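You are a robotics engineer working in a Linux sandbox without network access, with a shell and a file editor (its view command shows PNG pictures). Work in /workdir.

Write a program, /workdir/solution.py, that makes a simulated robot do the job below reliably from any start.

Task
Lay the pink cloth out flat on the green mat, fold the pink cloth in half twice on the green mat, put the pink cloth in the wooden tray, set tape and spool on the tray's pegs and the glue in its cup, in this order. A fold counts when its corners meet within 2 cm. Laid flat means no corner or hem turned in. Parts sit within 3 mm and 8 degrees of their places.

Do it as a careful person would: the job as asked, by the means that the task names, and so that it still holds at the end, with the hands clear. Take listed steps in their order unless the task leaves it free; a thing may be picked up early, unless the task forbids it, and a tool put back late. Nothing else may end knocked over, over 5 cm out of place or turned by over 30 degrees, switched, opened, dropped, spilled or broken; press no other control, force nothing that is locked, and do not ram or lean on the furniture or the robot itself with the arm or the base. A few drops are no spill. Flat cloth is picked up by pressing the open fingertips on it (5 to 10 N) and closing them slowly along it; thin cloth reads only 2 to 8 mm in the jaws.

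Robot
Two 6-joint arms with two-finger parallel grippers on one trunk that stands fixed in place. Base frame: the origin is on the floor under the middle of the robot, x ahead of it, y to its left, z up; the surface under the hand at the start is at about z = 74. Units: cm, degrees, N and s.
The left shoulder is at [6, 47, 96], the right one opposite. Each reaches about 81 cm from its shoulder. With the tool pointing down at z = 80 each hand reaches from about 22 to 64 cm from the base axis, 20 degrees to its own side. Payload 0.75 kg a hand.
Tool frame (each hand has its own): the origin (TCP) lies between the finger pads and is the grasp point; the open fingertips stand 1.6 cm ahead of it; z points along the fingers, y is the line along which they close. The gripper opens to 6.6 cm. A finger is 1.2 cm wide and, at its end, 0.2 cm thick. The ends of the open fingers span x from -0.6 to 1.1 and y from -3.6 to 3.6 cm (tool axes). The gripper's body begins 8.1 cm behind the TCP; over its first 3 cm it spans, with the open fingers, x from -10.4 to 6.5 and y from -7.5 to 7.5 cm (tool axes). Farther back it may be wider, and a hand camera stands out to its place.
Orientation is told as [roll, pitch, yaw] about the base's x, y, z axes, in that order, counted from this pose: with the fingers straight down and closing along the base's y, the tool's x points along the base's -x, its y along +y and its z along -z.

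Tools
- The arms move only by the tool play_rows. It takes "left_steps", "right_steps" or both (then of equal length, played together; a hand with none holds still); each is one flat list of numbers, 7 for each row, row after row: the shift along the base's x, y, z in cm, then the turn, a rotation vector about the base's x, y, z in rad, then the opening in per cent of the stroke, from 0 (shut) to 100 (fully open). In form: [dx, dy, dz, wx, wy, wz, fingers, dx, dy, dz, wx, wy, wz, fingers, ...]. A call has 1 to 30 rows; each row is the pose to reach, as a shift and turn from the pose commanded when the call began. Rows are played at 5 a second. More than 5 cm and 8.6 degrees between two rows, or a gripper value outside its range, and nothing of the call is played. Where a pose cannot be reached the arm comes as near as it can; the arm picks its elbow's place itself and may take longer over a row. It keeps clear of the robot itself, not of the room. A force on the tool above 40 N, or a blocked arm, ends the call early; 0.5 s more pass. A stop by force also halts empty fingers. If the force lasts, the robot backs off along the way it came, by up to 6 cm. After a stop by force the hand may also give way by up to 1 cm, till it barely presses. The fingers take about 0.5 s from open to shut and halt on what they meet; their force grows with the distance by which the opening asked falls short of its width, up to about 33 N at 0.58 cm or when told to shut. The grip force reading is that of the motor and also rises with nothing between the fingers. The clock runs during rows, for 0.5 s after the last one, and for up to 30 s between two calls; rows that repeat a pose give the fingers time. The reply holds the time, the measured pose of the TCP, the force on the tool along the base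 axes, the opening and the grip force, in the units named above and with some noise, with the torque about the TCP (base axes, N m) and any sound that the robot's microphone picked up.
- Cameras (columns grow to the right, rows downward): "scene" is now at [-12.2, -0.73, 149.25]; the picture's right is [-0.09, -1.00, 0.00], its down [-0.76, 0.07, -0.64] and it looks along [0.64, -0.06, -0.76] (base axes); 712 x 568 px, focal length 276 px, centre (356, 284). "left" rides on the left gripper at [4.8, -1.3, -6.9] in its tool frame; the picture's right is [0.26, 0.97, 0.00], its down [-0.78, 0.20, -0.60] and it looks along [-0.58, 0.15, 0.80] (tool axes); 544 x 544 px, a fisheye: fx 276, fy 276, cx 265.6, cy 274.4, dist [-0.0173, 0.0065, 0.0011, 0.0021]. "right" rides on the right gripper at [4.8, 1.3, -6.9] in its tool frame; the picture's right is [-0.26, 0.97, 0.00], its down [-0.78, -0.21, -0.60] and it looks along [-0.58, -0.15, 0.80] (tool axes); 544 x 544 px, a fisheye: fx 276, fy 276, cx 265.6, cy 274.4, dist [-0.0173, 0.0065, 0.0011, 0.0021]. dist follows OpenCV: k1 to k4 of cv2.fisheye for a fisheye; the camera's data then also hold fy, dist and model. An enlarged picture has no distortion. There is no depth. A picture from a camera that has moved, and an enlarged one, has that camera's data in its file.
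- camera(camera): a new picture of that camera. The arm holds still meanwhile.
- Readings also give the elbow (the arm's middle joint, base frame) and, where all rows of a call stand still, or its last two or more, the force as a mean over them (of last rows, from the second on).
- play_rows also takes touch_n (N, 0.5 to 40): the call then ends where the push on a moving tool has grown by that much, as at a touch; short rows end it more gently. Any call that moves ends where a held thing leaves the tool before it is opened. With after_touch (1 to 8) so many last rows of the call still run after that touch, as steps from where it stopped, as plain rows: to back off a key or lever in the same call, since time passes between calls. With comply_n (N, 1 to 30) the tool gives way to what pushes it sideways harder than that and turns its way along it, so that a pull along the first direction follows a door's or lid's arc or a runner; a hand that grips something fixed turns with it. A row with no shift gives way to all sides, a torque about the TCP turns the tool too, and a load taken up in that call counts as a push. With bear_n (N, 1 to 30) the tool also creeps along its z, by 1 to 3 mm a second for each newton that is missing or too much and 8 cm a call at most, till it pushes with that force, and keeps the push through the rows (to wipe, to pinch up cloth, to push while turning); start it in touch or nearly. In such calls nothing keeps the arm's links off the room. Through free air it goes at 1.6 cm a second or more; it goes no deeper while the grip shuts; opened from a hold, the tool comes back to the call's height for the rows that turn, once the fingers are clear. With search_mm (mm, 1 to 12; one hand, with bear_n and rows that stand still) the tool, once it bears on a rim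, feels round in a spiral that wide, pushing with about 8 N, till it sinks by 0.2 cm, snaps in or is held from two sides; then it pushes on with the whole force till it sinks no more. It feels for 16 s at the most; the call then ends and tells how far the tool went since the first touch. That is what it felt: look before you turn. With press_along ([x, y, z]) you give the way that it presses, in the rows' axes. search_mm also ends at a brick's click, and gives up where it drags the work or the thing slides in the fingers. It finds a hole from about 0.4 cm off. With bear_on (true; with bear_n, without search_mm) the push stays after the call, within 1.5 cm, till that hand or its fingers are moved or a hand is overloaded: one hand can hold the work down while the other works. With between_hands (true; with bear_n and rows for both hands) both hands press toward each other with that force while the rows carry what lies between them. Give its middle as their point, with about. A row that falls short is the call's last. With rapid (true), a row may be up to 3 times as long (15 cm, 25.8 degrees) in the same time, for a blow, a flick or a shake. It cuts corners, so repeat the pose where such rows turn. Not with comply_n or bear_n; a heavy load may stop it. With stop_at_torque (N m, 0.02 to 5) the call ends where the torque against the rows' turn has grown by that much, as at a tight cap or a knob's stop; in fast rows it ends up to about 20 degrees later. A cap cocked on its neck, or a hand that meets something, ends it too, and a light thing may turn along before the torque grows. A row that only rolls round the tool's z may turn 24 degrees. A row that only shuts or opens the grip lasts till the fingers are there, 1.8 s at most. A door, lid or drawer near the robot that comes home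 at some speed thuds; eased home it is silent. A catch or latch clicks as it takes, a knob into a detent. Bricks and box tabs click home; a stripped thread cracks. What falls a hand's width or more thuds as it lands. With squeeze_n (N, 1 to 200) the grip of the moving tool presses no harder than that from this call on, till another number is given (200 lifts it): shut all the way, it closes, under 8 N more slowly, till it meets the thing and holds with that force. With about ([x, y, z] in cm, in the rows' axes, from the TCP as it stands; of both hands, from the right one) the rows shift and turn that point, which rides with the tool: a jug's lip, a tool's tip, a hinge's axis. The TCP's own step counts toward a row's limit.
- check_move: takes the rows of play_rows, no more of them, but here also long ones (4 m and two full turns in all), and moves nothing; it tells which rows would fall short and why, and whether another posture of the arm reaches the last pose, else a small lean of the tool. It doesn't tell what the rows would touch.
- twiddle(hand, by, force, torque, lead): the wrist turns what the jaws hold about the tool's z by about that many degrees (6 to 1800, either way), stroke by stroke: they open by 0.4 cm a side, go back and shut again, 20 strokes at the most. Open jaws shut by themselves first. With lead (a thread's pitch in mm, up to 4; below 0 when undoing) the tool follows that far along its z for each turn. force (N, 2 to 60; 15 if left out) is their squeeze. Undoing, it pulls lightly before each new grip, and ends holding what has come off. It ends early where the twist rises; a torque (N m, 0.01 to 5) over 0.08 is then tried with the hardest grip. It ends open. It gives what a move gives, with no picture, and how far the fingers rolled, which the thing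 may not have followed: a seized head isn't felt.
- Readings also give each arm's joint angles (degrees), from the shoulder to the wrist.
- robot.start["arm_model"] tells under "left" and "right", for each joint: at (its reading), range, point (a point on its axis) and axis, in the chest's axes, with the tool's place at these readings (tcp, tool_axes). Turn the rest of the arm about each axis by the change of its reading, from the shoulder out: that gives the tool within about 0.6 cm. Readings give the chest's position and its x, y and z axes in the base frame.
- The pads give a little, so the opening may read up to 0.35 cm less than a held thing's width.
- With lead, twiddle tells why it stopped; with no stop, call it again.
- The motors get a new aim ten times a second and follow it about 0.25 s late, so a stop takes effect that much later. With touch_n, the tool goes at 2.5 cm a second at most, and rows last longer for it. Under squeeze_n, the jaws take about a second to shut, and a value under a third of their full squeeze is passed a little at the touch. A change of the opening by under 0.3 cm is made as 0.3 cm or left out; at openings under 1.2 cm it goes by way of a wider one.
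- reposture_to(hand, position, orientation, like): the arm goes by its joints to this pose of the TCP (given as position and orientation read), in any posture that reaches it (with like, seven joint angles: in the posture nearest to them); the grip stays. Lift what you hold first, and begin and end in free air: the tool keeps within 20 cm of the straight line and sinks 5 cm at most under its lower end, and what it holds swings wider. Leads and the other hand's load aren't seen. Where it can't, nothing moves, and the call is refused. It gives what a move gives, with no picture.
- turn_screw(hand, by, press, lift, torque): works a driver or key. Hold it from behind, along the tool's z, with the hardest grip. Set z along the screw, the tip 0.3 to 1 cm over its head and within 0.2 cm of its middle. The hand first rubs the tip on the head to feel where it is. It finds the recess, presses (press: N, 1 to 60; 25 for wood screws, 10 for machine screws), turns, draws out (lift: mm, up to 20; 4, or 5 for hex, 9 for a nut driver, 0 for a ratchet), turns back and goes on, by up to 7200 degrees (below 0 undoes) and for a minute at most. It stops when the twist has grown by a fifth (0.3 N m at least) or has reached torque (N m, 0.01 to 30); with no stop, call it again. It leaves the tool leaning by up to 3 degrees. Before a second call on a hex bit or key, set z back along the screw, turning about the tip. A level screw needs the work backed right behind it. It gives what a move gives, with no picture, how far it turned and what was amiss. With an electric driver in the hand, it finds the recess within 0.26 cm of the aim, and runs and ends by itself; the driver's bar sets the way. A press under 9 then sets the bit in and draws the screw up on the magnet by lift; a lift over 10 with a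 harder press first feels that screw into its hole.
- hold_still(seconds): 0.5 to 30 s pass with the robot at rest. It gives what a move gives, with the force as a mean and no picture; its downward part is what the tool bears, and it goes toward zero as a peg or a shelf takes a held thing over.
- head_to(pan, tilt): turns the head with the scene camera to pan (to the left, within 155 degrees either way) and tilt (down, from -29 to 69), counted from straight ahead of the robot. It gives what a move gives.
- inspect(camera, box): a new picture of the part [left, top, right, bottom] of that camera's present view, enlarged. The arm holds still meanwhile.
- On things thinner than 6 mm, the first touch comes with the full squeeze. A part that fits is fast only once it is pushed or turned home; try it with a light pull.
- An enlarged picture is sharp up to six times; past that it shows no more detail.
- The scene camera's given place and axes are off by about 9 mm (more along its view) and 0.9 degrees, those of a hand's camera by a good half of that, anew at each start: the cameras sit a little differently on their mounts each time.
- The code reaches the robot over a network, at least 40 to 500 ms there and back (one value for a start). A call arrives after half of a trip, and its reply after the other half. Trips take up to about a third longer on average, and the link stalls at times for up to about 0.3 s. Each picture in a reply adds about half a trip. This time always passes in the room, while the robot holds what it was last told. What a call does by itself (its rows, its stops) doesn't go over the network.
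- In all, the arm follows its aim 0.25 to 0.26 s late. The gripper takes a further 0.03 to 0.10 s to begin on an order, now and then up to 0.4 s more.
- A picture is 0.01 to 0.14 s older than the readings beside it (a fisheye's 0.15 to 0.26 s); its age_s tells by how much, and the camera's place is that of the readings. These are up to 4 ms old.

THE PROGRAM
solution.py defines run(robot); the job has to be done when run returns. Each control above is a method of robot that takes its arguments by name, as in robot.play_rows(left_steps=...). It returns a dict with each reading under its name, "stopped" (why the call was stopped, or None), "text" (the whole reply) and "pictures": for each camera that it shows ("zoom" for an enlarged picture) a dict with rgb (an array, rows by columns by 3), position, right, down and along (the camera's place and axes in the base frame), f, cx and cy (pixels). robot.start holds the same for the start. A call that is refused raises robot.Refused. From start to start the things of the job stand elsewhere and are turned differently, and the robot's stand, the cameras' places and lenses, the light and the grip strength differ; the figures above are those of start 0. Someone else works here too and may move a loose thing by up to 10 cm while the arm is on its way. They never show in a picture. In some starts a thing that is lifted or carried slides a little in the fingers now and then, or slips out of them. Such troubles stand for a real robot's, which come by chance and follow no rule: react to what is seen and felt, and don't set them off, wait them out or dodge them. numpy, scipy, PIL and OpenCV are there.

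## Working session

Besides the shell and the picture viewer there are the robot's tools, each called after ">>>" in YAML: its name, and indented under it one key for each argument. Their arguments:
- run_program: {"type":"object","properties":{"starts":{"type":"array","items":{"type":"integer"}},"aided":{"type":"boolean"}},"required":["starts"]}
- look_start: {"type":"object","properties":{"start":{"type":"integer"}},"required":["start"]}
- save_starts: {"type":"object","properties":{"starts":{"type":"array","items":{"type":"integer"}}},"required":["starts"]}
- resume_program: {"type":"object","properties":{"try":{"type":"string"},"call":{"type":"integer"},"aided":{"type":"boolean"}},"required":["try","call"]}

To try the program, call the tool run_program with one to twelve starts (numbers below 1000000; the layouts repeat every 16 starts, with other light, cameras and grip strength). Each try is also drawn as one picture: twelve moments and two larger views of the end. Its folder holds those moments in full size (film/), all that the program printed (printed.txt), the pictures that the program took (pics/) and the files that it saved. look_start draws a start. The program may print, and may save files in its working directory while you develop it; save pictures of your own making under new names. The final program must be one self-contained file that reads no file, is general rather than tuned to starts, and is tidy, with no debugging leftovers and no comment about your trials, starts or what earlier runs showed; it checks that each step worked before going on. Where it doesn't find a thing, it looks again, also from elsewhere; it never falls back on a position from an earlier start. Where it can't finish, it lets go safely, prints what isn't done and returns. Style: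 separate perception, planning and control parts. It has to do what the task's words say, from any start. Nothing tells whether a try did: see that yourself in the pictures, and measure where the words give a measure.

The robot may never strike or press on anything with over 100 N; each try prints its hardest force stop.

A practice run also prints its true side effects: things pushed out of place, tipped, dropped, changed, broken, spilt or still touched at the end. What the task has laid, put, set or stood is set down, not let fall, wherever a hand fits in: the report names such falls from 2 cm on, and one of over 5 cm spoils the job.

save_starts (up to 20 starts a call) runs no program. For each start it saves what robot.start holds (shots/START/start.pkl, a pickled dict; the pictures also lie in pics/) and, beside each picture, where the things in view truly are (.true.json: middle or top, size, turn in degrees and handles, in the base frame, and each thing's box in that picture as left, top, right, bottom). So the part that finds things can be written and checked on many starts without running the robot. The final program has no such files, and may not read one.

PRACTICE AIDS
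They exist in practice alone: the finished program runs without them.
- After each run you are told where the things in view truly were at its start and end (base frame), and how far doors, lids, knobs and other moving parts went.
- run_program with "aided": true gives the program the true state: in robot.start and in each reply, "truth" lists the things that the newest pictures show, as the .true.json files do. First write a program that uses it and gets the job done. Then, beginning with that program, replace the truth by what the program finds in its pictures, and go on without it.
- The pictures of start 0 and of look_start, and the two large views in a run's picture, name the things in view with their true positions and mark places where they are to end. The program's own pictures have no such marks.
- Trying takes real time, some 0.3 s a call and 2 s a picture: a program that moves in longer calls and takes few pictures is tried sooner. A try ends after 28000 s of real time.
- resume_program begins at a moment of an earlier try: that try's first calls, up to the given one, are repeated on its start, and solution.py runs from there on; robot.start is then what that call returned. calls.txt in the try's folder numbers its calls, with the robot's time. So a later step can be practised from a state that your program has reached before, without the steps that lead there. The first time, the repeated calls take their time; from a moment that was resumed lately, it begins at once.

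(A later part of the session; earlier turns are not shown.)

```bash
cd /workdir; cat dev/harness.py dev/hooks.py dev/r7.py; cat dev/brief.py
```

```text
# ======================================================================== dev harness
import time as _time, pickle as _pickle, traceback as _tb, os as _os, glob as _glob
np.set_printoptions(precision=1, suppress=True, linewidth=250)
_log = open("log.txt", "a")
_T0 = _time.time()
_S = {"t": 0.0, "n": 0, "call": 0, "pic": 0}
_print = print
_START = _os.getcwd().split("start")[-1]
def print(*a):
    _log.write("[%d %.0fs] " % (_S["call"], _S["t"]) + " ".join("%.2f" % x if isinstance(x, float) else str(x) for x in a) + "\n"); _log.flush()
class _Robot:
    def __init__(s, r): s._r = r; s.start = r.start; s.Refused = r.Refused
    def __getattr__(s, n):
        f = getattr(s._r, n)
        def g(**k):
            r = f(**k); _S["call"] += 1; _S["t"] = r.get("t", _S["t"])
            if r.get("stopped"): print("   STOP", r["stopped"])
            if n == "play_rows":
                x = [l for l in r["text"].split("\n") if not l.startswith(("left", "right", "chest", "head", "t:", "stop"))]
                if x: print("   TEXT", x)
            if r.get("pictures"):
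                _S["truth"] = r.get("truth") or []
            return r
        return g
def _truth(name):
    x = [t for t in _S.get("truth", []) if t["name"] == name]
    return x[-1] if x else None
def _save(name, rgb):
    _S["n"] += 1; n = "d%03d_%s.jpg" % (_S["n"], name); cv2.imwrite(n, np.ascontiguousarray(rgb[..., ::-1]), [1, 88]); return n
def _wrap(owner, name, after=None, before=None):
    if not (name in owner if isinstance(owner, dict) else hasattr(owner, name)): return
    f = owner[name] if isinstance(owner, dict) else getattr(owner, name)
    def g(*a, **k):
        if before: before(*a, **k)
        r = f(*a, **k)
        if after: after(r, *a, **k)
        return r
    if isinstance(owner, dict): owner[name] = g
    else: setattr(owner, name, g)
def _dump(rig, path="state.pkl"):
    _pickle.dump(dict(arms={s: a.__dict__ for s, a in rig.arms.items()}, mat=tuple(rig.mat), scene=rig.scene.__dict__, shift=_S.get("shift", 0), empty=getattr(rig, "empty", None)), open(path, "wb"))
def _restore(robot, run):
    d = _pickle.load(open("/workdir/runs/%s_start%s/state.pkl" % (run, _START), "rb"))
    rig = Rig.__new__(Rig); rig.robot = robot; rig.reply = robot.hold_still(seconds=0.5); rig.arms = {}
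    for s in SIDES:
        rig.arms[s] = Arm.__new__(Arm); rig.arms[s].__dict__.update(d["arms"][s])
    rig.mat = Frame(*d["mat"]); rig.scene = View.__new__(View); rig.scene.__dict__.update(d["scene"]); _S["shift"] = d["shift"]
    rig.empty = d.get("empty") or {s: 0.0 for s in SIDES}
    rig.lag = {s: np.zeros(6) for s in SIDES}; rig.opening = {s: rig.width(s) if rig.width(s) > 1.0 else 0.0 for s in SIDES}; rig.aim = {}
    for s in SIDES:
        rig.opening[s] = min(rig.opening[s], STROKE); p, R = rig.pose(s); rig.aim[s] = Place(p, bearing(R[:, 1]) - 90.0)
    _S["rig"] = rig
    return rig
def _draw(o, view, centre, hand):
    top = TopView(view, centre, 14, MAT_Z + .3, .07) if hand else TopView(view, o.middle if o else centre, 30, MAT_Z + .3, .15)
    im = top.rgb.copy()
    if o:
        cv2.polylines(im, [top.to_pixels(o.points).round().astype(np.int32)], True, (255, 255, 255), 1)
        for c in o.corners():
            cv2.line(im, *[tuple(top.to_pixels(p).round().astype(int).tolist()) for p in (c.xy, c.xy + 1.5 * c.inward)], (0, 0, 255), 1)
    t = _truth("pink cloth")
    if t:
        for i, c in enumerate(t["own_corners"]):
            u = top.to_pixels(np.array(c[:2]) + _S.get("shift", 0)).round().astype(int).tolist(); cv2.circle(im, u, 4, (255, 255, 0), 1); cv2.putText(im, str(i), (u[0] + 5, u[1]), 0, .4, (255, 255, 0))
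    name = _save("hand" if hand else "scene", im); _S["ims"] = (_S.get("ims", []) + [(top, im, name)])[-3:]; _S["name"] = name
    if not hand: print("  look", name, o and "cover %.2f" % (o.area / CLOTH ** 2), t and t["own_corners"], t and t["lies_open"])
_wrap(globals(), "find_cloth", lambda o, view, centre, *a, **k: _draw(o, view, centre, view.lens is not None))
_wrap(globals(), "refine_cloth", lambda o, old, view, *a, **k: _draw(o, view, view.on_level(np.array([272., 150.]), MAT_Z), True))
def _pinch_before(rig, pinches, *a, **k):
    for top, im, name in _S.get("ims", [])[-len(pinches) - 1:]:
        for pinch in pinches.values():
            for c in pinch.contacts(): cv2.circle(im, top.to_pixels(c).round().astype(int).tolist(), 3, (0, 255, 255), -1)
        cv2.imwrite(name, np.ascontiguousarray(im[..., ::-1]))
def _pinch_after(r, rig, pinches, *a, **k):
    for side, pinch in pinches.items():
        p, R = rig.pose(side)
        print("  pinch", side, pinch.middle, "head %.0f tilt %.0f" % pinch.place[1:3], "swing", pinch.swing, "err", rig.tips(side) - pinch.place.p, "roll %.1f" % math.degrees(R[2, 1]), "w", rig.width(side), "F", rig.reply[side + "_wrist_force"])
_wrap(Rig, "pinch", _pinch_after, _pinch_before)
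def _cal_after(r, rig):
    t = _truth("green mat"); _S["rig"] = rig
    if t: _S["shift"] = rig.mat.origin - t["top"][:2]
    print("calibrated", rig.mat, _S.get("shift"), [len(a.sightings) for a in rig.arms.values()], getattr(rig, "empty", None)); _dump(rig)
_wrap(Rig, "calibrate", _cal_after)
if _os.path.exists("/workdir/dev/hooks.py"): exec(open("/workdir/dev/hooks.py").read())
_run = run
def run(robot):
    try: _run(_Robot(robot))
    except Exception: print(_tb.format_exc()); _print("EXC", _tb.format_exc()[-200:])
    if "rig" in _S: _dump(_S["rig"])
    print("real time %.0f" % (_time.time() - _T0))
np.set_printoptions(precision=2, suppress=True, linewidth=250)
Pinch.contacts = lambda s: [s.middle + k * toward(s.place.heading + 90.0) * s.width / 2 for k in (1, -1)]
def _tc():
    t = _truth("pink cloth"); return t and np.array(t["own_corners"])
_wrap(Spreader, "take", lambda r, w, o, corners, style: print("  take", [(s, c.xy, round(c.angle)) for s, c in corners.items()], "style", style.width, style.both_on_cloth, "->", r, [w.rig.width(s) for s in SIDES]))
def _fingers_after(r, rig, sides, *o, **k):
    if "bear_n" in k and "search_mm" not in k: print("   pull", sides, "span %.1f" % norm(rig.tips("left") - rig.tips("right")), [rig.reply[s + "_wrist_force"] for s in SIDES], [rig.width(s) for s in SIDES])
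_wrap(Rig, "fingers", _fingers_after)
def _stage(w, *a, _n=""):
    p = Pair(w.rig); print(_n.upper(), "span %.1f way %.0f" % (p.span, p.way), [w.rig.width(s) for s in SIDES])
for _n in ("open_from_corner", "lay_from_side", "lay_from_hem", "lay_flat"): _wrap(Spreader, _n, None, lambda w, *a, _n=_n: _stage(w, _n=_n))
for _n in ("fold_once", "fold_again", "lay"): _wrap(Folder, _n, None, lambda w, *a, _n=_n: _stage(w, _n="F_" + _n))
for _n in ("scoop", "draw_into", "fetch"): _wrap(Stower, _n, None, lambda w, *a, _n=_n: _stage(w, _n="S_" + _n))
def _shape(s): return "cover %.3f sides %s diag %s dents %s cham %s ext %.1f" % (s.cover, s.sides, s.diagonals, s.dents, s.chamfers, s.extent)
def _flat_after(r, w, s):
    c = _tc(); x = ""
    if c is not None:
        i = [int(np.argmin(np.linalg.norm(c[:, :2] + _S.get("shift", 0) - p, axis=1))) for p in s.corners]; c = c[i]
        x = "TRUE open %s sides %s z %s" % (_truth("pink cloth")["lies_open"], np.linalg.norm(c - np.roll(c, -1, 0), axis=1).round(1), (c[:, 2] - 74.3).round(1))
    if s.cover > 0.6: print("  flat?", r, "flaw %.2f" % s.flaw_as_open(), _shape(s), x)
_wrap(Spreader, "is_flat", _flat_after)
def _fold_after(r, s, folds):
    c = _tc(); x = ""
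    if c is not None:
        d = np.linalg.norm(c[:, None] - c, axis=2); x = "TRUE gap %.1f" % (np.sort(d, 1)[:, 1].max() if folds == 1 else d.max()) + " rel " + str((c - at(s.corners[1] - _S.get("shift", 0), 74.3)).round(1).tolist())
    print("  folded?", folds, "flaw %.2f" % r, _shape(s), x)
_wrap(Sheet, "flaw_as_folded", _fold_after)
_wrap(Rig, "press", lambda r, rig, slides, force, opening=None: opening is None and print("    pressed", [(s, rig.tips(s), rig.reply[s + "_wrist_force"]) for s in slides]))
def _time_limit(*a, **k):
    if _S["t"] > globals().get("_LIMIT", 1e9): raise SystemError("time")
for _n in ("open_from_corner", "lay_from_hem"): _wrap(Spreader, _n, None, _time_limit)
_PN = {'tape': 'narrow green tape roll', 'spool': 'copper wire spool', 'glue': 'small white glue bottle'}
def _show_part(view, part, foot, axis, text):
    t = _truth(_PN[part.name]); im = view.rgb.copy(); lean = Rotation.align_vectors([axis], [UP])[0].as_matrix()
    for u in view.pixels(foot + rings_seen(part, part.rims, (view.p - foot) @ lean, 24)[0] @ lean.T): cv2.circle(im, u.round().astype(int).tolist(), 1, (255, 0, 255), -1)
    if _S.get("tray"):
        for u in view.pixels(np.array([at(_S["tray"].to_base(p), TRAY_Z) for p in [(TRAY_NEAR, y) for y in range(-12, 13)] + [(x, y) for x in range(-21, -12) for y in (-12.5, 12.5)]])): cv2.circle(im, u.round().astype(int).tolist(), 1, (0, 255, 255), -1)
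    print("   fit", part.name, _save(part.name, im), text, "axis", np.degrees(axis[:2]), "local", _S.get("tray") and _S["tray"].to_local(foot) - part.seat, "z %.2f" % foot[2], "truth", t and (t["centre"], t["tilt"]))
_wrap(globals(), "fit_part", lambda r, view, part, foot, axes, spread: view.lens is not None and spread is not UPRIGHT and _show_part(view, part, r[0], r[1], "moved %s share %.2f" % (r[0] - foot, r[2])))
_wrap(globals(), "refit_part", lambda r, view, part, e: _show_part(view, part, e if r is None else r, UP, "refit %s" % (None if r is None else r - e)))
def _tray_after(r, view, tray):
    if r: _S["tray"] = r
    if view.lens is not None: print("   tray", r and (r.origin - tray.origin, round(r.yaw - tray.yaw, 2)))
_wrap(globals(), "fit_tray", _tray_after)
_wrap(Setter, "survey", lambda r, w: print("SURVEY", [(p.name, w.tray.to_local(f) - p.seat, _truth(_PN[p.name]) and (_truth(_PN[p.name])["centre"], _truth(_PN[p.name])["tilt"])) for p, f in r.items()]))
_wrap(Room, "grasp", lambda r, room, part, foot: print("  grasp", part.name, r, "clear %.2f" % room.hand_clearance(r, grasp_opening(part))))
_wrap(Setter, "pick", lambda r, w, *a: print("  picked", w.rig.width("right"), r))
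_wrap(Setter, "insert", lambda r, w, *a: print("  inserted", r))
_wrap(Rig, "sink", lambda r, rig, side, *a, **k: print("     sink", r, rig.tips(side) - rig.aim[side].p, rig.reply[side + "_wrist_force"], rig.width(side)))

def hv(rig, side, name="hv"):
    v = rig.hand_view(side); _save(name, v.rgb); return v

def wide(rig, name="wide", c=(45.0, -5.0), half=(24.0, 24.0), h=10.0):
    _save(name, rig.table_view(np.array(c), half, h).rgb)

def fin(w):
    w.rig.park(*SIDES); s = Sheet(w.look(), w.rig.mat); w.is_flat(s); return s

def touch(rig, side, xy, heading, width, tilt=None):
    arm = rig.arms[side]
    place = arm.allowed(Place(at(xy, MAT_Z + 0.8), heading))
    place = place._replace(tilt=arm.level_tilt(at(xy, MAT_Z + 3), place.heading) or 0.0)
    now = rig.place(side)
    rig.go(side, now.at_height(max(now.p[2], MAT_Z + 6)), place.moved(5 * UP), place, opening=width, settle=1)

def hold(rig, side, xy, force=5.0):
    touch(rig, side, xy, -SIGN[side] * 0.0, 3.0)
    rig.fingers([side], *[3.0] * 10, bear_n=force, press_along=[0, 0, -1], bear_on=True)

def wipe(rig, side, xy, inward, force=3.0, depth=7.0, width=0.0):
    h = bearing(inward) + 90.0
    h = min((h, h - 180.0, h + 180.0), key=abs)
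    touch(rig, side, xy + depth * inward, h, width)
    n = 12; shares = np.r_[np.zeros(10), np.linspace(0, 1, n + 1)[1:], 1, 1]
    rig.play({side: np.c_[np.outer(shares, -(depth + 1.0) * inward), np.zeros((len(shares), 4)), np.full(len(shares), width)]}, bear_n=force, press_along=[0, 0, -1])
    print("  wiped", side, rig.tips(side) - at(xy, MAT_Z), rig.reply[side + "_wrist_force"])
    rig.go(side, rig.place(side).moved(5 * UP))

def iron(w, force=3.0, depth=7.0, width=0.0):
    rig = w.rig; s = Sheet(w.look(), rig.mat); c = s.corners.mean(0)
    for side, ks in (("right", (2, 3)), ("left", (0, 1))):
        hold(rig, OTHER[side], c + [0, -SIGN[side] * 6.0], force + 2)
        for k in ks: wipe(rig, side, s.corners[k], unit(c - s.corners[k]), force, depth, width)
        rig.park(*SIDES)

def closeups(w):
    rig = w.rig; s = Sheet(w.look(), rig.mat)
    for k in (0, 3, 1, 2):
        v = rig.table_view(s.corners[k], 6.0, 2.0); _save("zoom%d" % k, v.rgb)

def run(robot):
    q = open("/workdir/dev/queue").read().strip().split("\n"); open("/workdir/dev/queue", "w").write("\n".join(q[1:]))
    rig = _restore(robot, "049"); w = Spreader(rig); print(q[0]); eval(q[0])

def blade(arm, point, way, roll, width, front, z=0.0, tilt=0.0):
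    """lower fingertip's outer edge at point"""
    place = Place(at(point, MAT_Z + z), bearing(way) - 90.0 * front, tilt, roll * front)
    R = arm.rotation(place)
    return place.moved(R[:, 1] * np.sign(R[2, 1]) * (width / 2 + 0.2) + 0.6 * abs(R[2, 0]) * UP)

def sc(w, x, rolls, runs, force=2.0, width=6.6, speed=0.6, gap=1.3, tilt=0.0, s="left"):
    rig = w.rig; o = w.look(); pt = o.farthest(lambda p: SIGN[s] * p[:, 1] - 5 * np.abs(p[:, 0] - x)).xy; way = np.array([0.0, -SIGN[s]])
    def B(d, roll, z=0.0): return blade(rig.arms[s], pt + d * way, way, roll, width, -SIGN[s], z, tilt)
    rig.go(s, B(-gap, rolls[0], 5.0), B(-gap, rolls[0], 0.4), opening=width, settle=1)
    rig.play({s: [[0, 0, 0, 0, 0, 0, width]] * 12}, bear_n=force, press_along=[0, 0, -1])
    z = rig.tips(s) - B(-gap, rolls[0]).p; print("SC", x, rolls, runs, force, tilt, "touch", z, rig.reply[s + "_wrist_force"])
    for k, (d, r) in enumerate(zip(runs, rolls)):
        z0 = (rig.tips(s) - rig.aim[s].p)[2] + rig.aim[s].p[2] - B(0, abs(rig.aim[s].roll)).p[2]
        rig.go(s, B(d, r, z0), speed=speed, bear_n=force, press_along=[0, 0, -1], may_stop=True)
        print("    at", d, rig.tips(s) - B(d, r).p, rig.reply[s + "_wrist_force"])
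    hv(rig, s, s[0] + "hv")
    rig.go(s, B(-2.5, rolls[-1], 0.5), B(-6, rolls[-1], 6.0), speed=1.5, may_stop=True)

def tc(rig, text, save=True):
    v = rig.table_view(np.array([44.0, -5.0]), (20.0, 24.0), 18.0)
    if save: _save("wide", v.rgb)
    c = np.array(_truth("pink cloth")["own_corners"]) + at(_S["shift"], -74.3); o = _S["order"]; c = c[o]
    print("  TC", text, "far-near L", c[0] - c[1], "R", c[3] - c[2], "nearL", c[1], "nearR", c[2], "tips", [(rig.tips(s) - [0, 0, 74.3]).round(1) for s in SIDES])

def f1(w, inset=1.6, width=6.0, force=6.0, drag=6.0, roll=28.0, stretch=0.0, pics=True, way=1.0):
    rig = w.rig; sh = Sheet(w.look(), rig.mat)
    c = np.array(_truth("pink cloth")["own_corners"])[:, :2] + _S["shift"]; _S["order"] = [int(np.argmin(np.linalg.norm(c - p, axis=1))) for p in sh.corners]
    pins = {s: pinch_at(rig.arms[s], sh.edge_middle(k) + inset * sh.inwards[k], bearing(sh.inwards[k]), width) for s, k in (("left", 0), ("right", 2))}
    rig.follow({s: [p.place.moved(8 * UP)] for s, p in pins.items()}, opening=width)
    tc(rig, "flat", False); rig.pinch(pins, force); tc(rig, "pinched", False)
    if pics: [hv(rig, s) for s in SIDES]
    pair = Pair(rig); pair.span += stretch; H = 14.5; back = -way * toward(rig.mat.yaw); end = np.array([41.0, pair.middle[1]]) - back * 7.2; lean = roll * back
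    pair.follow(pair.places(pair.middle, 8.0, pair.way), speed=2.5, settle=1); tc(rig, "8 up", False)
    pair.follow(pair.places(pair.middle, H + 3.8, pair.way), speed=2.5, settle=3); tc(rig, "hang", pics)
    if pics: [hv(rig, s) for s in SIDES]
    pair.follow(pair.places(end + (H + drag) * back, H + 2.5), speed=2.5, settle=3); tc(rig, "start", False)
    pair.follow(pair.places(end + (drag + 8) * back, 10.4, None, lean / 2), speed=2.0, settle=1); tc(rig, "half", pics)
    pair.follow(pair.places(end + (drag + 1.5) * back, 3.8, None, lean), speed=2.0, settle=1); tc(rig, "low", False)
    pair.follow(pair.places(end, 1.1, None, lean), speed=2.0, settle=1); tc(rig, "end", pics)
    rig.fingers(SIDES, 2.5)
    pair.follow(*[{s: rig.place(s).moved(at(-2.5 * back, rise)) for s in SIDES} for rise in (2.5, 8.0)], speed=1.5)
    rig.park(*SIDES); tc(rig, "free"); Sheet(w.look(), rig.mat).flaw_as_folded(1)
import sys,re
for d in sys.argv[1:]:
    print('==',d)
    out=[]
    for l in open(d+'/log.txt'):
        l=l.strip()
        m=re.match(r'\[(\d+) (\d+)s\]\s+(.*)',l)
        if not m: continue
        c,t,x=m.groups()
        if x.startswith('look'):
            p=x.split(); out.append(f"{p[1][1:4]}:{p[-1]}")
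        elif x.startswith('take'):
            out.append('take'+''.join(re.findall(r"\('(.)",x)).upper()+('+' if '-> True' in x else '-')+x[x.rfind('['):].replace(' ',''))
        elif x.startswith(('OPEN','LAY','F_FOLD','S_')): out.append(f"\n  [{c} {t}] "+x.split()[0][:12]+(' '+re.search(r"span [\d.]+",x).group(0) if x.startswith(('LAY_FLAT','LAY_FROM_S')) else ''))
        elif x.startswith('pull'): out.append('pull'+re.search(r'span ([\d.]+)',x).group(1))
        elif x.startswith('flat?'): out.append('FLAT='+x.split()[3]+x.split()[1][0])
        elif x.startswith('folded?'): g=re.search(r'gap ([\d.]+)',x); out.append('FOLD%s=%s gap %s'%(x.split()[1],x.split()[3],g and g.group(1)))
        elif x.startswith(('STOP','spreading','start','stow','sett','gave')): out.append('<'+x[:70]+'>')
    print(' '.join(out))
```

```bash
cd /workdir; sed -n 90,150p dev/r9.py; for r in 069 070 071; do echo == $r; cut -c1-260 runs/${r}_start7/log.txt; ls runs/${r}_start7; done
```

```text
def tc2(rig, text, save=False):
    v = rig.table_view(np.array([42.0, -5.0]), (16.0, 20.0), 14.0)
    if save: _save("wide", v.rgb)
    c = np.array(_truth("pink cloth")["own_corners"]) + at(_S["shift"], -74.3)
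    if "order2" not in _S:
        o = np.argsort(-c[:, 1]); _S["order2"] = o
    c = c[_S["order2"]]; d = np.linalg.norm(c[:, None] - c, axis=2)
    print("  TC", text, "L", c[0] - c[1], "R", c[2] - c[3], "L-R", (c[0] + c[1] - c[2] - c[3]) / 2, "gap %.1f" % d.max(), "at", c[0], [(rig.tips(s) - [0, 0, 74.3]).round(1) for s in SIDES], [rig.width(s) for s in SIDES])

def tent(w, inset=0.9, hs=(6, 10, 14), width=6.0):
    rig = w.rig; sh = Sheet(w.look(), rig.mat); n = sh.inwards[3]
    pin = pinch_at(rig.arms["right"], sh.edge_middle(3) + inset * n, bearing(-n), width)
    rig.go("right", pin.place.moved(8 * UP), opening=width); tc2(rig, "strip")
    rig.pinch({"right": pin}); grip = rig.tips("right")[:2]
    look = Place(at(sh.middles[1] + [-1.0, 0], MAT_Z + 5.0), 0.0, 25.0)
    rig.go("left", look.moved(10 * UP), look._replace(heading=140.0, tilt=-10.0).moved([-1, 0, 3]), opening=STROKE)
    for h in hs:
        rig.go("right", rig.place("right")._replace(p=at(grip, MAT_Z + h)), speed=1.5, settle=2); tc2(rig, "h %d" % h, True); hv(rig, "right")

def f2(w, how, inset=2.0, h=11.0, far=12.0, force=6.0, stretch=1.5, drag=6.0, pics=True):
    rig = w.rig; sh = Sheet(w.look(), rig.mat); n = sh.inwards[3]; M = sh.edge_middle(3); N = sh.edge_middle(1); along = unit(N - M)
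    pin = pinch_at(rig.arms["right"], M + inset * along, bearing(-along), 6.0)
    tc2(rig, "strip")
    def right():
        rig.go("right", pin.place.moved(8 * UP), opening=6.0); rig.pinch({"right": pin}, force)
    def tilted(p, z, tilt=28.0): return Place(at(p, MAT_Z + z), bearing(-along), tilt)
    if how == "plain":
        p = N - inset * along; R = turn("ZY", [bearing(-along), -28.0]) @ TOOL_DOWN
        left = Pinch(tilted(p, 0.0).moved(-R @ [0.55, 0, 0]), p, 6.0)
        rig.follow({"right": [pin.place.moved(8 * UP)], "left": [left.place.moved(8 * UP)]}, opening=6.0)
        rig.pinch({"right": pin, "left": left}, force)
    if how == "ridge":
        right(); rig.go("right", rig.place("right").at_height(MAT_Z + h), speed=1.5, settle=2); grip = rig.tips("right"); tc2(rig, "tent", pics)
        L = norm(N - M) - inset; H = h + 2.5; run = math.sqrt(max(L * L - H * H, 1.0)); u = far / L
        ridge = tilted(grip[:2] + u * run * along, max((1 - u) * H - 2.8, 0.8), 40.0)
        rig.go("left", *[ridge.moved(at(5.0 * along, rise)) for rise in (14.0, 5.0)], opening=STROKE, settle=2)
        if pics: hv(rig, "left")
        rig.go("left", ridge, speed=1.5, settle=2)
        if pics: hv(rig, "left")
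        rig.fingers(["left"], *np.linspace(5.5, 0.0, 6), 0.0)
    if how == "doze":
        left = pinch_at(rig.arms["left"], N - 1.7 * along, bearing(-along) - 90.0, 5.0)._replace(slide=-1.5 * along)
        rig.go("left", left.place.moved(8 * UP), opening=5.0); rig.pinch({"left": left}, force)
        rig.go("left", rig.place("left").moved(at(2.0 * along, 1.5))._replace(roll=25.0), speed=1.5); right()
    tc2(rig, "held", pics)
    pair = Pair(rig); pair.tilts = {s: rig.aim[s].tilt for s in SIDES}
    pair.span = (far if how == "ridge" else pair.span) + stretch
    extra = 25.0 * toward(pair.way + 180.0) * (how == "doze")
    def P(m, z, way, lean=np.zeros(2)):
        a, b = pair.places(m, z, way, lean), pair.places(m, z, way, lean + extra); return {"left": b["left"], "right": a["right"]}
    pair.follow(P(pair.middle, 11.0, pair.way), speed=2.5, settle=1); tc2(rig, "11 up", pics)
    pair.follow(P(pair.middle, 19.0, pair.way), speed=2.5, settle=3); tc2(rig, "hang", pics)
    back = toward(pair.way - 90.0); end = np.array([42.5, -14.0]); lean = 28.0 * back
    pair.follow(P(end + (14.5 + drag) * back, 17.0, pair.way), speed=2.5, settle=3)
    pair.follow(P(end + (drag + 1.5) * back, 3.8, pair.way, lean), P(end, 1.3, pair.way, lean), speed=2.0, settle=1); tc2(rig, "end")
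    rig.fingers(SIDES, 3.0)
    pair.follow(*[{s: rig.place(s).moved(at(-2.5 * back, rise)) for s in SIDES} for rise in (2.5, 8.0)], speed=1.5)
    rig.park(*SIDES); tc2(rig, "free", True); Sheet(w.look(), rig.mat).flaw_as_folded(2)
== 069
[1 195s] f2(w,"plain",inset=2.3,force=8.0)
[2 195s]   look d001_scene.jpg cover 0.47 [[34.9, 10.2, 75.0], [34.6, 8.7, 74.6], [39.0, -26.2, 74.8], [36.7, -24.1, 74.3]] 0.45
[3 195s]   TC strip L [0.3 1.5 0.4] R [-2.3  2.1 -0.5] L-R [-3.1  34.6   0.25] gap 36.6 at [34.55 12.09  0.7 ] [array([32.8, 43.2, 29.3]), array([ 32.9, -43.3,  28.9])] [2.5, 2.5]
[7 212s]   pinch right [48.84 -5.39] head 4 tilt 2 swing 0.00 err [-0.19 -0.08  0.25] roll 1.2 w 0.31 F [-8.2, -6.5, 9.4]
[7 212s]   pinch left [37.18 -6.12] head 4 tilt 28 swing 0.00 err [0.28 0.02 0.16] roll -3.2 w 0.18 F [0.4, 4.2, 10.4]
[8 212s]   TC held L [0.4 1.6 0.4] R [-2.9  2.9 -0.6] L-R [-6.45 29.75  0.4 ] gap 32.9 at [33.05  8.59  0.9 ] [array([37.9, -6.1,  0.3]), array([48.8, -5.4,  0.2])] [0.18, 0.31]
[10 214s]   TC 11 up L [0.5 1.4 0.1] R [-3.3  3.  -0.5] L-R [-5.1 23.3  0.2] gap 26.3 at [35.45  6.29  0.5 ] [array([37.5, -5.3,  8. ]), array([48.8, -5. ,  9.4])] [0.18, 0.31]
[12 217s]   TC hang L [-5.6 -2.3  2.8] R [-6.3  3.   3.6] L-R [-2.85  4.75 -0.4 ] gap 10.5 at [36.35 -4.81  2.8 ] [array([38.1, -6.2, 19. ]), array([49.7, -5.3, 18.9])] [0.18, 0.31]
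[15 224s]   TC end L [-8.1  0.   0.3] R [-9.  -2.1  0.9] L-R [-2.95  4.65 -0.3 ] gap 12.1 at [34.45  0.59  0.3 ] [array([ 37. , -13.8,   1.2]), array([ 48.8, -14.1,   1.3])] [0.18, 0.31]
[19 232s]   TC free L [-8.6  0.6  0.6] R [-10.   -1.5   0.9] L-R [-2.6   4.75 -0.35] gap 12.7 at [33.95  1.19  0.6 ] [array([30.9, 42.7, 26.4]), array([ 32.5, -43.1,  28.5])] [2.96, 3.02]
[20 232s]   look d006_scene.jpg cover 0.26 [[34.3, -0.7, 74.9], [42.9, -1.3, 74.3], [46.2, -5.0, 74.5], [36.2, -6.5, 75.4]] 0.26
[20 232s]   folded? 2 flaw 4.73 cover 0.260 sides [22.23 15.93 15.51 19.97] diag [28.64 22.69] dents [1.   0.24 0.13 0.29] cham [2.97 0.2  0.83 0.21] ext 15.6 TRUE gap 12.7 rel [[-0.2, 0.4, 0.6], [8.4, -0.2, 0.0], [11.7, -3.9, 0.2], [1.7, -5.4, 1.1]]
[20 232s] real time 178
calls.txt
d001_scene.jpg
d002_wide.jpg
d003_wide.jpg
d004_wide.jpg
d005_wide.jpg
d006_scene.jpg
film
film.png
log.txt
pics
printed.txt
solution.py
state.pkl
== 070
[1 195s] f2(w,"ridge")
[2 195s]   look d001_scene.jpg cover 0.47 [[34.9, 10.2, 75.0], [34.6, 8.7, 74.6], [39.0, -26.2, 74.8], [36.7, -24.1, 74.3]] 0.45
[3 195s]   TC strip L [0.3 1.5 0.4] R [-2.3  2.1 -0.5] L-R [-3.1  34.6   0.25] gap 36.6 at [34.55 12.09  0.7 ] [array([32.8, 43.2, 29.3]), array([ 32.9, -43.3,  28.9])] [2.5, 2.5]
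[7 211s]   pinch right [49.15 -5.4 ] head 3 tilt 4 swing 0.00 err [0.45 0.15 0.23] roll 0.5 w 0.18 F [-2.0, -2.7, 8.6]
[9 214s]   TC tent L [ 0.5 -0.6 -0.2] R [-1.7  3.4 -0.5] L-R [-4.   32.5   0.55] gap 34.9 at [36.05 10.09  0.8 ] [array([32.6, 43.3, 29.2]), array([49.4, -5.4,  8.3])] [2.5, 0.18]
[15 229s]   TC held L [-0.2 -4.5 -0.4] R [-1.4  4.3 -0.5] L-R [-3.8  29.    0.55] gap 33.7 at [36.05  4.99  0.7 ] [array([44.3, -7.4,  2.2]), array([50. , -6.4,  8.1])] [0.21, 0.18]
[17 231s]   TC 11 up L [-1.3 -6.8 -0.7] R [-2.7  6.  -0.1] L-R [-4.4 21.1  1. ] gap 28.0 at [34.95  0.99  0.7 ] [array([42.8, -5.6,  9.1]), array([52.4, -4. , 10.8])] [0.21, 0.18]
[19 234s]   TC hang L [ -3.1 -10.2   2. ] R [-6.7  5.4  8.4] L-R [ 2.2  6.8 -1.3] gap 14.7 at [38.75 -7.81  3.9 ] [array([42.9, -6.9, 18.6]), array([53.1, -5. , 18.7])] [0.21, 0.18]
[20 236s]    STOP stopped in row 4 (right hand): the held thing left the tool; the commanded pose is now the measured one
[20 236s] Traceback (most recent call last):
  File "solution.py", line 2078, in run
    try: _run(_Robot(robot))
         ~~~~^^^^^^^^^^^^^^^
  File "solution.py", line 1886, in run
    rig = _restore(robot, "049"); w = Spreader(rig); print(q[0]); eval(q[0])
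                                                                  ~~~~^^^^^^
  File "<string>", line 1, in <module>
  File "solution.py", line 1985, in f2
    pair.follow(P(end + (14.5 + drag) * back, 17.0, pair.way), speed=2.5, settle=3)
    ~~~~~~~~~~~^^^^^^^^^^^^^^^^^^^^^^^^^^^^^^^^^^^^^^^^^^^^^^^^^^^^^^^^^^^^^^^^^^^^
  File "solution.py", line 1339, in follow
    self.rig.follow({side: [step[side] for step in steps] for side in SIDES}, **options)
    ~~~~~~~~~~~~~~~^^^^^^^^^^^^^^^^^^^^^^^^^^^^^^^^^^^^^^^^^^^^^^^^^^^^^^^^^^^^^^^^^^^^^
  File "solution.py", line 1097, in follow
    raise Trouble(stopped)
<run_path>.Trouble: stopped in row 4 (right hand): the held thing left the tool; the commanded pose is now the measured one

[20 236s] real time 114
calls.txt
d001_scene.jpg
d002_wide.jpg
d003_hv.jpg
d004_hv.jpg
d005_wide.jpg
d006_wide.jpg
d007_wide.jpg
film
film.png
log.txt
pics
printed.txt
solution.py
state.pkl
== 071
[1 195s] f2(w,"doze")
[2 195s]   look d001_scene.jpg cover 0.47 [[34.9, 10.2, 75.0], [34.6, 8.7, 74.6], [39.0, -26.2, 74.8], [36.7, -24.1, 74.3]] 0.45
[3 195s]   TC strip L [0.3 1.5 0.4] R [-2.3  2.1 -0.5] L-R [-3.1  34.6   0.25] gap 36.6 at [34.55 12.09  0.7 ] [array([32.8, 43.2, 29.3]), array([ 32.9, -43.3,  28.9])] [2.5, 2.5]
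[6 207s]   pinch left [36.53 -6.15] head -87 tilt 14 swing 0.00 err [ 1.24 -0.41  0.08] roll 0.6 w 0.52 F [-8.8, 11.4, 7.8]
[10 218s]   pinch right [49.15 -5.4 ] head 3 tilt 4 swing 0.00 err [ 0.38 -0.62  0.17] roll 1.0 w 0.00 F [-8.1, -8.6, 9.4]
[11 218s]   TC held L [0.4 1.7 0.2] R [-3.   1.7 -0.5] L-R [-4.1  34.1  -0.05] gap 36.2 at [34.35 12.19  0.3 ] [array([36.4, -6.2,  0.4]), array([49.9, -6. ,  0.1])] [0.16, 0.0]
[13 220s]   TC 11 up L [-4.2 -5.4 -0.6] R [-9.  10.2 -0.7] L-R [-3.4  26.3   0.05] gap 34.6 at [29.65  4.99  0.1 ] [array([35.7, -6.3, 10.4]), array([50.5, -5.5, 10.1])] [0.16, 0.0]
[15 223s]   TC hang L [ -5.4 -16.8   4.7] R [-8.5 18.9  6.6] L-R [-3.95 16.35 -0.65] gap 34.6 at [28.55 -6.31  5.7 ] [array([35.6, -6.5, 18.8]), array([50.6, -6.2, 18.3])] [0.16, 0.0]
[18 230s]   TC end L [ -4.8 -11.7  -0.8] R [-9.7 14.  -0.1] L-R [ 0.15 18.35 -0.45] gap 31.3 at [29.55 -2.51  0.3 ] [array([ 34.5, -14.2,   1. ]), array([ 49.9, -14.6,   1.3])] [0.16, 0.0]
[22 238s]   TC free L [ -4.1 -11.9  -0.4] R [-10.   13.4   0. ] L-R [ 0.35 18.65 -0.4 ] gap 31.4 at [30.15 -2.71  0.5 ] [array([33.2, 42.8, 30. ]), array([ 33.3, -43.1,  28.7])] [2.96, 2.99]
[23 238s]   look d006_scene.jpg cover 0.32 [[30.5, -4.6, 74.8], [34.6, 7.3, 75.2], [37.2, -24.0, 75.4], [27.2, -10.6, 75.4]] 0.32
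[23 238s]   folded? 2 flaw 15.55 cover 0.324 sides [15.05 30.56  0.13 33.05] diag [33.03 30.64] dents [0.04 0.48 0.   1.79] cham [4.03 1.03 0.   0.  ] ext 21.8 TRUE gap 31.4 rel [[-3.3, -11.3, 0.5], [0.8, 0.6, 0.9], [3.4, -30.7, 1.1], [-6.6, -17.3, 1.1]]
[23 238s] real time 92
calls.txt
d001_scene.jpg
d002_wide.jpg
d003_wide.jpg
d004_wide.jpg
d005_wide.jpg
d006_scene.jpg
film
film.png
log.txt
pics
printed.txt
solution.py
state.pkl
```

```bash
cd /workdir; grep -h "folded?" runs/049_start*/log.txt | cut -c1-330; sed -n 1,200p dev/r8.py | grep -n "^def " ; sed -n '/^def relay6/,/^def /p;/^def pull/,/^def /p;/^def drag/,/^def /p' dev/r8.py
```

```text
[138 331s]   folded? 1 flaw 1.29 cover 0.510 sides [17.28 36.29 17.5  35.38] diag [40.   39.66] dents [0.01 0.43 0.05 0.19] cham [0.58 1.25 1.57 0.16] ext 18.9 TRUE gap 2.1 rel [[0.1, -35.5, 0.0], [0.0, -1.7, 0.0], [1.2, -0.2, 0.3], [1.1, -33.9, 0.9]]
[243 602s]   folded? 1 flaw 1.37 cover 0.516 sides [17.71 36.37 17.39 34.97] diag [39.68 39.81] dents [0.03 0.32 0.06 0.12] cham [0.22 1.37 0.47 0.26] ext 19.0 TRUE gap 4.4 rel [[1.4, -0.3, 0.1], [0.7, -2.2, 2.1], [-0.7, -36.1, 0.3], [1.9, -32.6, -0.1]]
[277 738s]   folded? 1 flaw 0.64 cover 0.500 sides [17.49 35.64 17.23 35.14] diag [39.85 38.98] dents [0.1  0.18 0.11 0.32] cham [0.38 0.54 0.52 0.1 ] ext 18.6 TRUE gap 3.8 rel [[-0.8, -35.6, 0.6], [1.6, -32.7, 0.0], [0.1, -0.0, 0.0], [-0.4, -0.4, 0.1]]
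[300 810s]   folded? 2 flaw 2.10 cover 0.269 sides [19.6  18.81 16.77 17.88] diag [26.06 25.51] dents [0.44 0.11 0.12 0.1 ] cham [ 0.62  2.04 -0.02 -0.07] ext 14.6 TRUE gap 2.9 rel [[-0.7, -1.8, 0.0], [1.8, -2.4, 1.4], [1.8, -1.1, 0.4], [0.6, -2.0, 1.7]]
[142 337s]   folded? 1 flaw 0.95 cover 0.531 sides [18.28 35.59 18.45 35.32] diag [39.88 39.97] dents [0.14 0.33 0.07 0.13] cham [0.47 1.15 0.52 0.11] ext 18.8 TRUE gap 2.7 rel [[0.6, -0.6, 0.0], [2.8, -0.0, 1.4], [1.5, -34.6, 0.0], [1.1, -35.5, 0.0]]
[166 397s]   folded? 2 flaw 4.78 cover 0.305 sides [22.28 16.9  19.64 20.44] diag [27.56 28.39] dents [0.83 1.09 1.31 0.22] cham [1.95 0.85 2.41 2.4 ] ext 13.6 TRUE gap 20.1 rel [[0.9, 0.6, 0.0], [10.7, 3.1, 2.4], [6.8, -16.5, 0.0], [5.2, -15.4, 0.0]]
[269 656s]   folded? 1 flaw 0.84 cover 0.497 sides [16.91 35.84 17.56 34.79] diag [39.49 39.1 ] dents [0.17 0.16 0.04 0.32] cham [ 0.02  0.98  1.26 -0.23] ext 18.2 TRUE gap 4.1 rel [[0.4, -0.6, 0.0], [2.7, -3.7, 1.3], [1.8, -35.9, 0.0], [-1.1, -35.1, 0.0]]
[296 719s]   folded? 2 flaw 2.40 cover 0.215 sides [19.25 15.43 18.81 13.17] diag [21.14 26.15] dents [0.19 0.59 0.6  0.5 ] cham [1.08 0.97 0.57 0.61] ext 13.1 TRUE gap 12.7 rel [[0.4, -2.2, 0.0], [3.1, -3.2, 0.3], [6.2, -12.1, 0.0], [3.6, -14.5, 0.9]]
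[81 199s]   folded? 1 flaw 1.26 cover 0.494 sides [17.78 36.25 17.33 35.44] diag [40.35 39.46] dents [0.19 1.89 0.04 0.39] cham [ 0.89  1.59  0.48 -0.09] ext 19.0 TRUE gap 2.5 rel [[1.8, 0.3, 0.5], [-0.4, -34.0, 0.5], [-0.5, -36.5, 0.2], [1.5, -1.4, 0.0]]
[188 503s]   folded? 1 flaw 0.61 cover 0.490 sides [17.01 35.37 17.28 34.88] diag [39.3  38.87] dents [0.18 0.17 0.12 0.1 ] cham [0.18 0.44 1.1  0.11] ext 20.1 TRUE gap 4.6 rel [[1.3, -34.7, 0.0], [3.5, -3.1, 0.0], [0.3, 0.2, 0.1], [1.7, -35.2, 1.2]]
[213 576s]   folded? 2 flaw 0.40 cover 0.241 sides [17.21 17.16 16.95 17.1 ] diag [24.23 24.15] dents [0.11 0.1  0.13 0.18] cham [-0.11  0.63  0.56  0.01] ext 14.2 TRUE gap 4.7 rel [[-0.3, -1.4, 0.0], [2.1, -3.5, 0.1], [0.2, -0.0, 0.7], [-0.6, -4.6, 0.0]]
[231 611s]   folded? 2 flaw 0.37 cover 0.249 sides [17.14 17.67 17.32 17.87] diag [24.3  25.19] dents [0.15 0.08 0.16 0.13] cham [0.25 0.55 0.61 0.27] ext 10.0 TRUE gap 3.3 rel [[0.1, -0.7, 0.5], [2.8, -2.6, 0.5], [0.2, -1.0, 1.4], [0.4, -0.3, 0.3]]
[129 332s]   folded? 1 flaw 1.12 cover 0.478 sides [16.28 36.12 16.61 35.28] diag [39.35 39.26] dents [0.23 0.53 0.12 0.66] cham [0.17 0.82 0.68 0.37] ext 20.6 TRUE gap 3.9 rel [[1.4, -35.9, 0.0], [0.2, -3.4, 0.0], [-0.2, -0.5, 0.2], [3.1, -32.4, 0.0]]
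[82 204s]   folded? 1 flaw 1.06 cover 0.499 sides [17.18 36.06 17.48 35.12] diag [39.24 39.92] dents [0.22 0.43 0.   0.13] cham [0.07 1.53 0.66 0.12] ext 21.7 TRUE gap 2.4 rel [[2.1, 0.3, 0.1], [0.2, -0.9, 1.0], [-0.0, -35.9, 0.2], [0.3, -34.2, 0.1]]
[184 482s]   folded? 1 flaw 0.33 cover 0.500 sides [17.29 35.33 17.27 35.19] diag [39.32 39.22] dents [0.05 0.11 0.07 0.07] cham [0.33 0.35 0.24 0.21] ext 20.6 TRUE gap 3.0 rel [[0.2, -35.3, 0.1], [0.3, -0.7, 0.1], [0.2, 0.3, 0.0], [2.3, -33.1, 0.1]]
[210 552s]   folded? 2 flaw 2.46 cover 0.262 sides [19.96 18.   16.54 17.72] diag [25.38 25.58] dents [0.88 0.29 0.09 0.07] cham [0.52 2.14 0.59 0.38] ext 17.4 TRUE gap 4.1 rel [[-0.9, -1.7, 0.0], [0.7, -2.4, 1.0], [2.0, -0.4, 1.2], [3.1, -2.3, 0.5]]
[84 203s]   folded? 1 flaw 0.56 cover 0.487 sides [17.32 35.31 16.49 35.3 ] diag [38.93 39.35] dents [0.07 0.4  0.03 0.09] cham [0.34 0.55 0.46 0.08] ext 18.6 TRUE gap 2.3 rel [[0.2, -0.1, 0.0], [1.8, -33.0, 0.9], [0.6, -34.9, 1.5], [0.4, -0.8, 0.9]]
[109 266s]   folded? 2 flaw 7.91 cover 0.334 sides [25.41 14.66 18.64 24.33] diag [33.76 23.49] dents [1.43 0.18 0.12 1.83] cham [3.87 0.21 0.49 0.57] ext 14.8 TRUE gap 20.3 rel [[20.8, 5.1, 0.0], [18.0, -5.3, -0.1], [0.8, 2.0, 0.0], [0.8, 1.9, 0.8]]
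[174 445s]   folded? 1 flaw 0.88 cover 0.495 sides [17.13 34.64 18.13 34.38] diag [37.63 39.83] dents [0.3  0.21 0.11 0.3 ] cham [0.23 0.3  0.91 0.25] ext 17.9 TRUE gap 9.0 rel [[0.3, 0.2, 0.0], [0.3, -33.6, 0.3], [0.3, -34.4, 0.6], [8.6, -3.2, 0.0]]
[199 512s]   folded? 2 flaw 3.35 cover 0.275 sides [20.85 17.34 18.43 17.44] diag [25.96 26.45] dents [0.74 0.16 0.12 0.24] cham [0.85 1.16 0.03 0.48] ext 13.5 TRUE gap 7.5 rel [[-0.3, -0.9, 0.0], [2.0, -7.6, -0.1], [3.3, -1.2, 0.0], [5.3, -0.9, 0.0]]
2:def hv(rig, side, name="hv"):
5:def wide(rig, name="wide", c=(45.0, -5.0), half=(24.0, 24.0), h=10.0):
8:def fin(w):
11:def touch(rig, side, xy, heading, width, tilt=None):
18:def hold(rig, side, xy, force=5.0):
22:def wipe(rig, side, xy, inward, force=3.0, depth=7.0, width=0.0):
31:def iron(w, force=3.0, depth=7.0, width=0.0):
38:def closeups(w):
43:def run(robot):
47:def blade(arm, point, way, roll, width, front, z=0.0, tilt=0.0):
53:def sc(w, x, rolls, runs, force=2.0, width=6.6, speed=0.6, gap=1.3, tilt=0.0, s="left"):
66:def tc(rig, text, save=True):
72:def f1(w, inset=1.6, width=6.0, force=6.0, drag=6.0, roll=28.0, stretch=0.0, pics=True, way=1.0):
91:def relay(w, d=6.0, s=2.2, width=5.0, k=1, force=3.0, extra=1.0, pics=True, stretch=1.0, lean=0.0, f=None):
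114:def drag(w, k=1, extra=2.0, force=3.0, d=1.8, s=2.0, out=0.7, D=None):
127:def relay2(w, d=6.0, s=2.2, width=5.0, k=1, lean=35.0, low=1.6, out=3.0, pics=True, stretch=1.0, pressed=False):
144:def relay3(w, d=6.0, s=2.2, width=5.0, lean=25.0, pics=True, stretch=1.0, x=25.5):
159:def drag(w, k=3, D=12.0, force=2.0, d=1.8, s=2.0, out=0.7):
175:def nip(w, sh, side, k, u, close=0.0, squeeze=200, wait=0.5, force=6.0, width=5.0, corner=False):
190:def niptest(w, tests):
198:def relay4(w, s=1.6, width=5.0, k=3, stretch=0.8, off=0.8, low=2.5, draw=4.0, side=0.0, lean=0.0, zoom=True):
def drag(w, k=1, extra=2.0, force=3.0, d=1.8, s=2.0, out=0.7, D=None):
    rig = w.rig; sh = Sheet(w.look(), rig.mat)
    n = toward(rig.mat.yaw) * (1 if k == 1 else -1); cs = dict(zip(SIDES, (sh.corners[1], sh.corners[2]) if k == 1 else (sh.corners[0], sh.corners[3])))
    t = unit(cs["right"] - cs["left"])
    pins = {x: pinch_at(rig.arms[x], cs[x] + d * n + SIGN[x] * s * t, bearing(SIGN[x] * t), 0.0) for x in SIDES}
    rig.follow({x: [p.place.moved(8 * UP), p.place.moved(0.8 * UP)] for x, p in pins.items()}, opening=0.0, settle=1)
    run = {x: (CLOTH - sh.sides[j] + extra if D is None else D) for x, j in zip(SIDES, (0, 2))}
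    steps = int(max(run.values()) / 0.8) + 1; shares = np.r_[np.zeros(10), np.linspace(0, 1, steps + 1)[1:], 1]
    rig.play({x: np.c_[np.outer(shares, -n * run[x] - SIGN[x] * out * t), np.zeros((len(shares), 5))] for x in SIDES}, bear_n=force, press_along=[0, 0, -1])
    print("dragged", run, [rig.tips(x) - pins[x].place.p for x in SIDES], [rig.reply[x + "_wrist_force"] for x in SIDES])
    rig.follow({x: [rig.place(x).moved(5 * UP)] for x in SIDES}, speed=1.5)
    fin(w)

def relay2(w, d=6.0, s=2.2, width=5.0, k=1, lean=35.0, low=1.6, out=3.0, pics=True, stretch=1.0, pressed=False):
def drag(w, k=3, D=12.0, force=2.0, d=1.8, s=2.0, out=0.7):
    rig = w.rig; sh = Sheet(w.look(), rig.mat)
    n = toward(rig.mat.yaw) * (1 if k == 1 else -1); cs = dict(zip(SIDES, (sh.corners[1], sh.corners[2]) if k == 1 else (sh.corners[0], sh.corners[3])))
    t = unit(cs["right"] - cs["left"]); a = {}; b = {}
    for x in SIDES:
        p = cs[x] + d * n + SIGN[x] * s * t; q = p - n * D - SIGN[x] * out * t; h = rig.arms[x].azimuth(q)
        tilt = rig.arms[x].level_tilt(at(q, MAT_Z + 3), h)
        edge = turn("ZY", [h, -tilt]) @ TOOL_DOWN @ [0.55 * np.clip(tilt / 6.0, -1.0, 1.0), 0.0, 0.0]
        a[x] = Place(at(p, MAT_Z) - edge, h, tilt); b[x] = q - p
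    rig.follow({x: [p.moved(8 * UP), p.moved(0.8 * UP)] for x, p in a.items()}, opening=0.0, settle=1)
    steps = min(int(D / 0.8) + 1, 19); shares = np.r_[np.zeros(10), np.linspace(0, 1, steps + 1)[1:], 1]
    rig.play({x: np.c_[np.outer(shares, b[x]), np.zeros((len(shares), 5))] for x in SIDES}, bear_n=force, press_along=[0, 0, -1])
    print("dragged", [p.tilt for p in a.values()], [rig.tips(x) - a[x].p for x in SIDES], [rig.reply[x + "_wrist_force"] for x in SIDES])
    rig.follow({x: [rig.place(x).moved(5 * UP)] for x in SIDES}, speed=1.5)
    fin(w)

def nip(w, sh, side, k, u, close=0.0, squeeze=200, wait=0.5, force=6.0, width=5.0, corner=False):
def relay6(w, d=9.0, s=2.2, width=5.0, k=1, stretch=1.0, step=None, lean=15.0, pics=True):
    rig = w.rig; sh = Sheet(w.look(), rig.mat)
    n = sh.inwards[k]; cs = dict(zip(SIDES, (sh.corners[1], sh.corners[2]) if k == 1 else (sh.corners[0], sh.corners[3])))
    t = unit(cs["right"] - cs["left"])
    pins = {x: pinch_at(rig.arms[x], cs[x] + d * n + SIGN[x] * s * t, bearing(SIGN[x] * t), width) for x in SIDES}
    rig.follow({x: [p.place.moved(8 * UP)] for x, p in pins.items()}, opening=width)
    rig.pinch(pins)
    pair = Pair(rig); pair.span += stretch; H = CLOTH - d - width / 2; f = d - width / 2; step = 0.7 * f if step is None else step
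    trail = toward(rig.mat.yaw) * (1 if k == 1 else -1); middle = spot_on_mat(rig.mat, (45.5, -2.0), CLOTH / 2) + 1.5 * trail
    end = middle + trail * (CLOTH / 2 - H + 1.5)
    pair.follow(pair.places(pair.middle, 8.0, pair.way), pair.places(middle, H + 3.5), pair.places(end + (H + 3.0) * trail, H + 2.5), settle=3)
    pair.follow(pair.places(end + (H - 2.0) * trail, H - 2.0), pair.places(end + 4.0 * trail, f + 3.5), pair.places(end, f + 1.3, None, -lean * trail), speed=2.5, settle=1)
    pair.follow(pair.places(end + 0.6 * step * trail, 0.7 * f, None, -lean * trail), pair.places(end + step * trail, 1.5, None, -lean * trail), speed=1.5, settle=1)
    if pics: wide(rig, "low", (42, -2), (20, 24), 8)
    rig.fingers(SIDES, 2.5)
    rig.follow({x: [rig.place(x).moved(7 * UP)] for x in SIDES}, speed=1.5)
    fin(w)

def pull(w, k=1, extra=2.0, force=2.0, d=1.6, s=1.8, out=0.7):
def pull(w, k=1, extra=2.0, force=2.0, d=1.6, s=1.8, out=0.7):
    rig = w.rig; sh = Sheet(w.look(), rig.mat)
    n = toward(rig.mat.yaw) * (1 if k == 1 else -1); cs = dict(zip(SIDES, (sh.corners[1], sh.corners[2]) if k == 1 else (sh.corners[0], sh.corners[3])))
    t = unit(cs["right"] - cs["left"])
    pins = {x: pinch_at(rig.arms[x], cs[x] + d * n + SIGN[x] * s * t, bearing(SIGN[x] * t), 0.0) for x in SIDES}
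    rig.follow({x: [p.place.moved(8 * UP), p.place.moved(0.8 * UP)] for x, p in pins.items()}, opening=0.0, settle=1)
    run = {x: CLOTH - norm(sh.corners[j] - sh.corners[j + 1]) + extra for x, j in zip(SIDES, (0, 2))}
    steps = min(int(max(run.values()) / 0.8) + 1, 19); shares = np.r_[np.zeros(10), np.linspace(0, 1, steps + 1)[1:], 1]
    rig.play({x: np.c_[np.outer(shares, -n * run[x] - SIGN[x] * out * t), np.zeros((len(shares), 5))] for x in SIDES}, bear_n=force, press_along=[0, 0, -1])
    print("dragged", run, [rig.tips(x) - pins[x].place.p for x in SIDES])
    rig.follow({x: [rig.place(x).moved(5 * UP)] for x in SIDES}, speed=1.5)
    fin(w)
```

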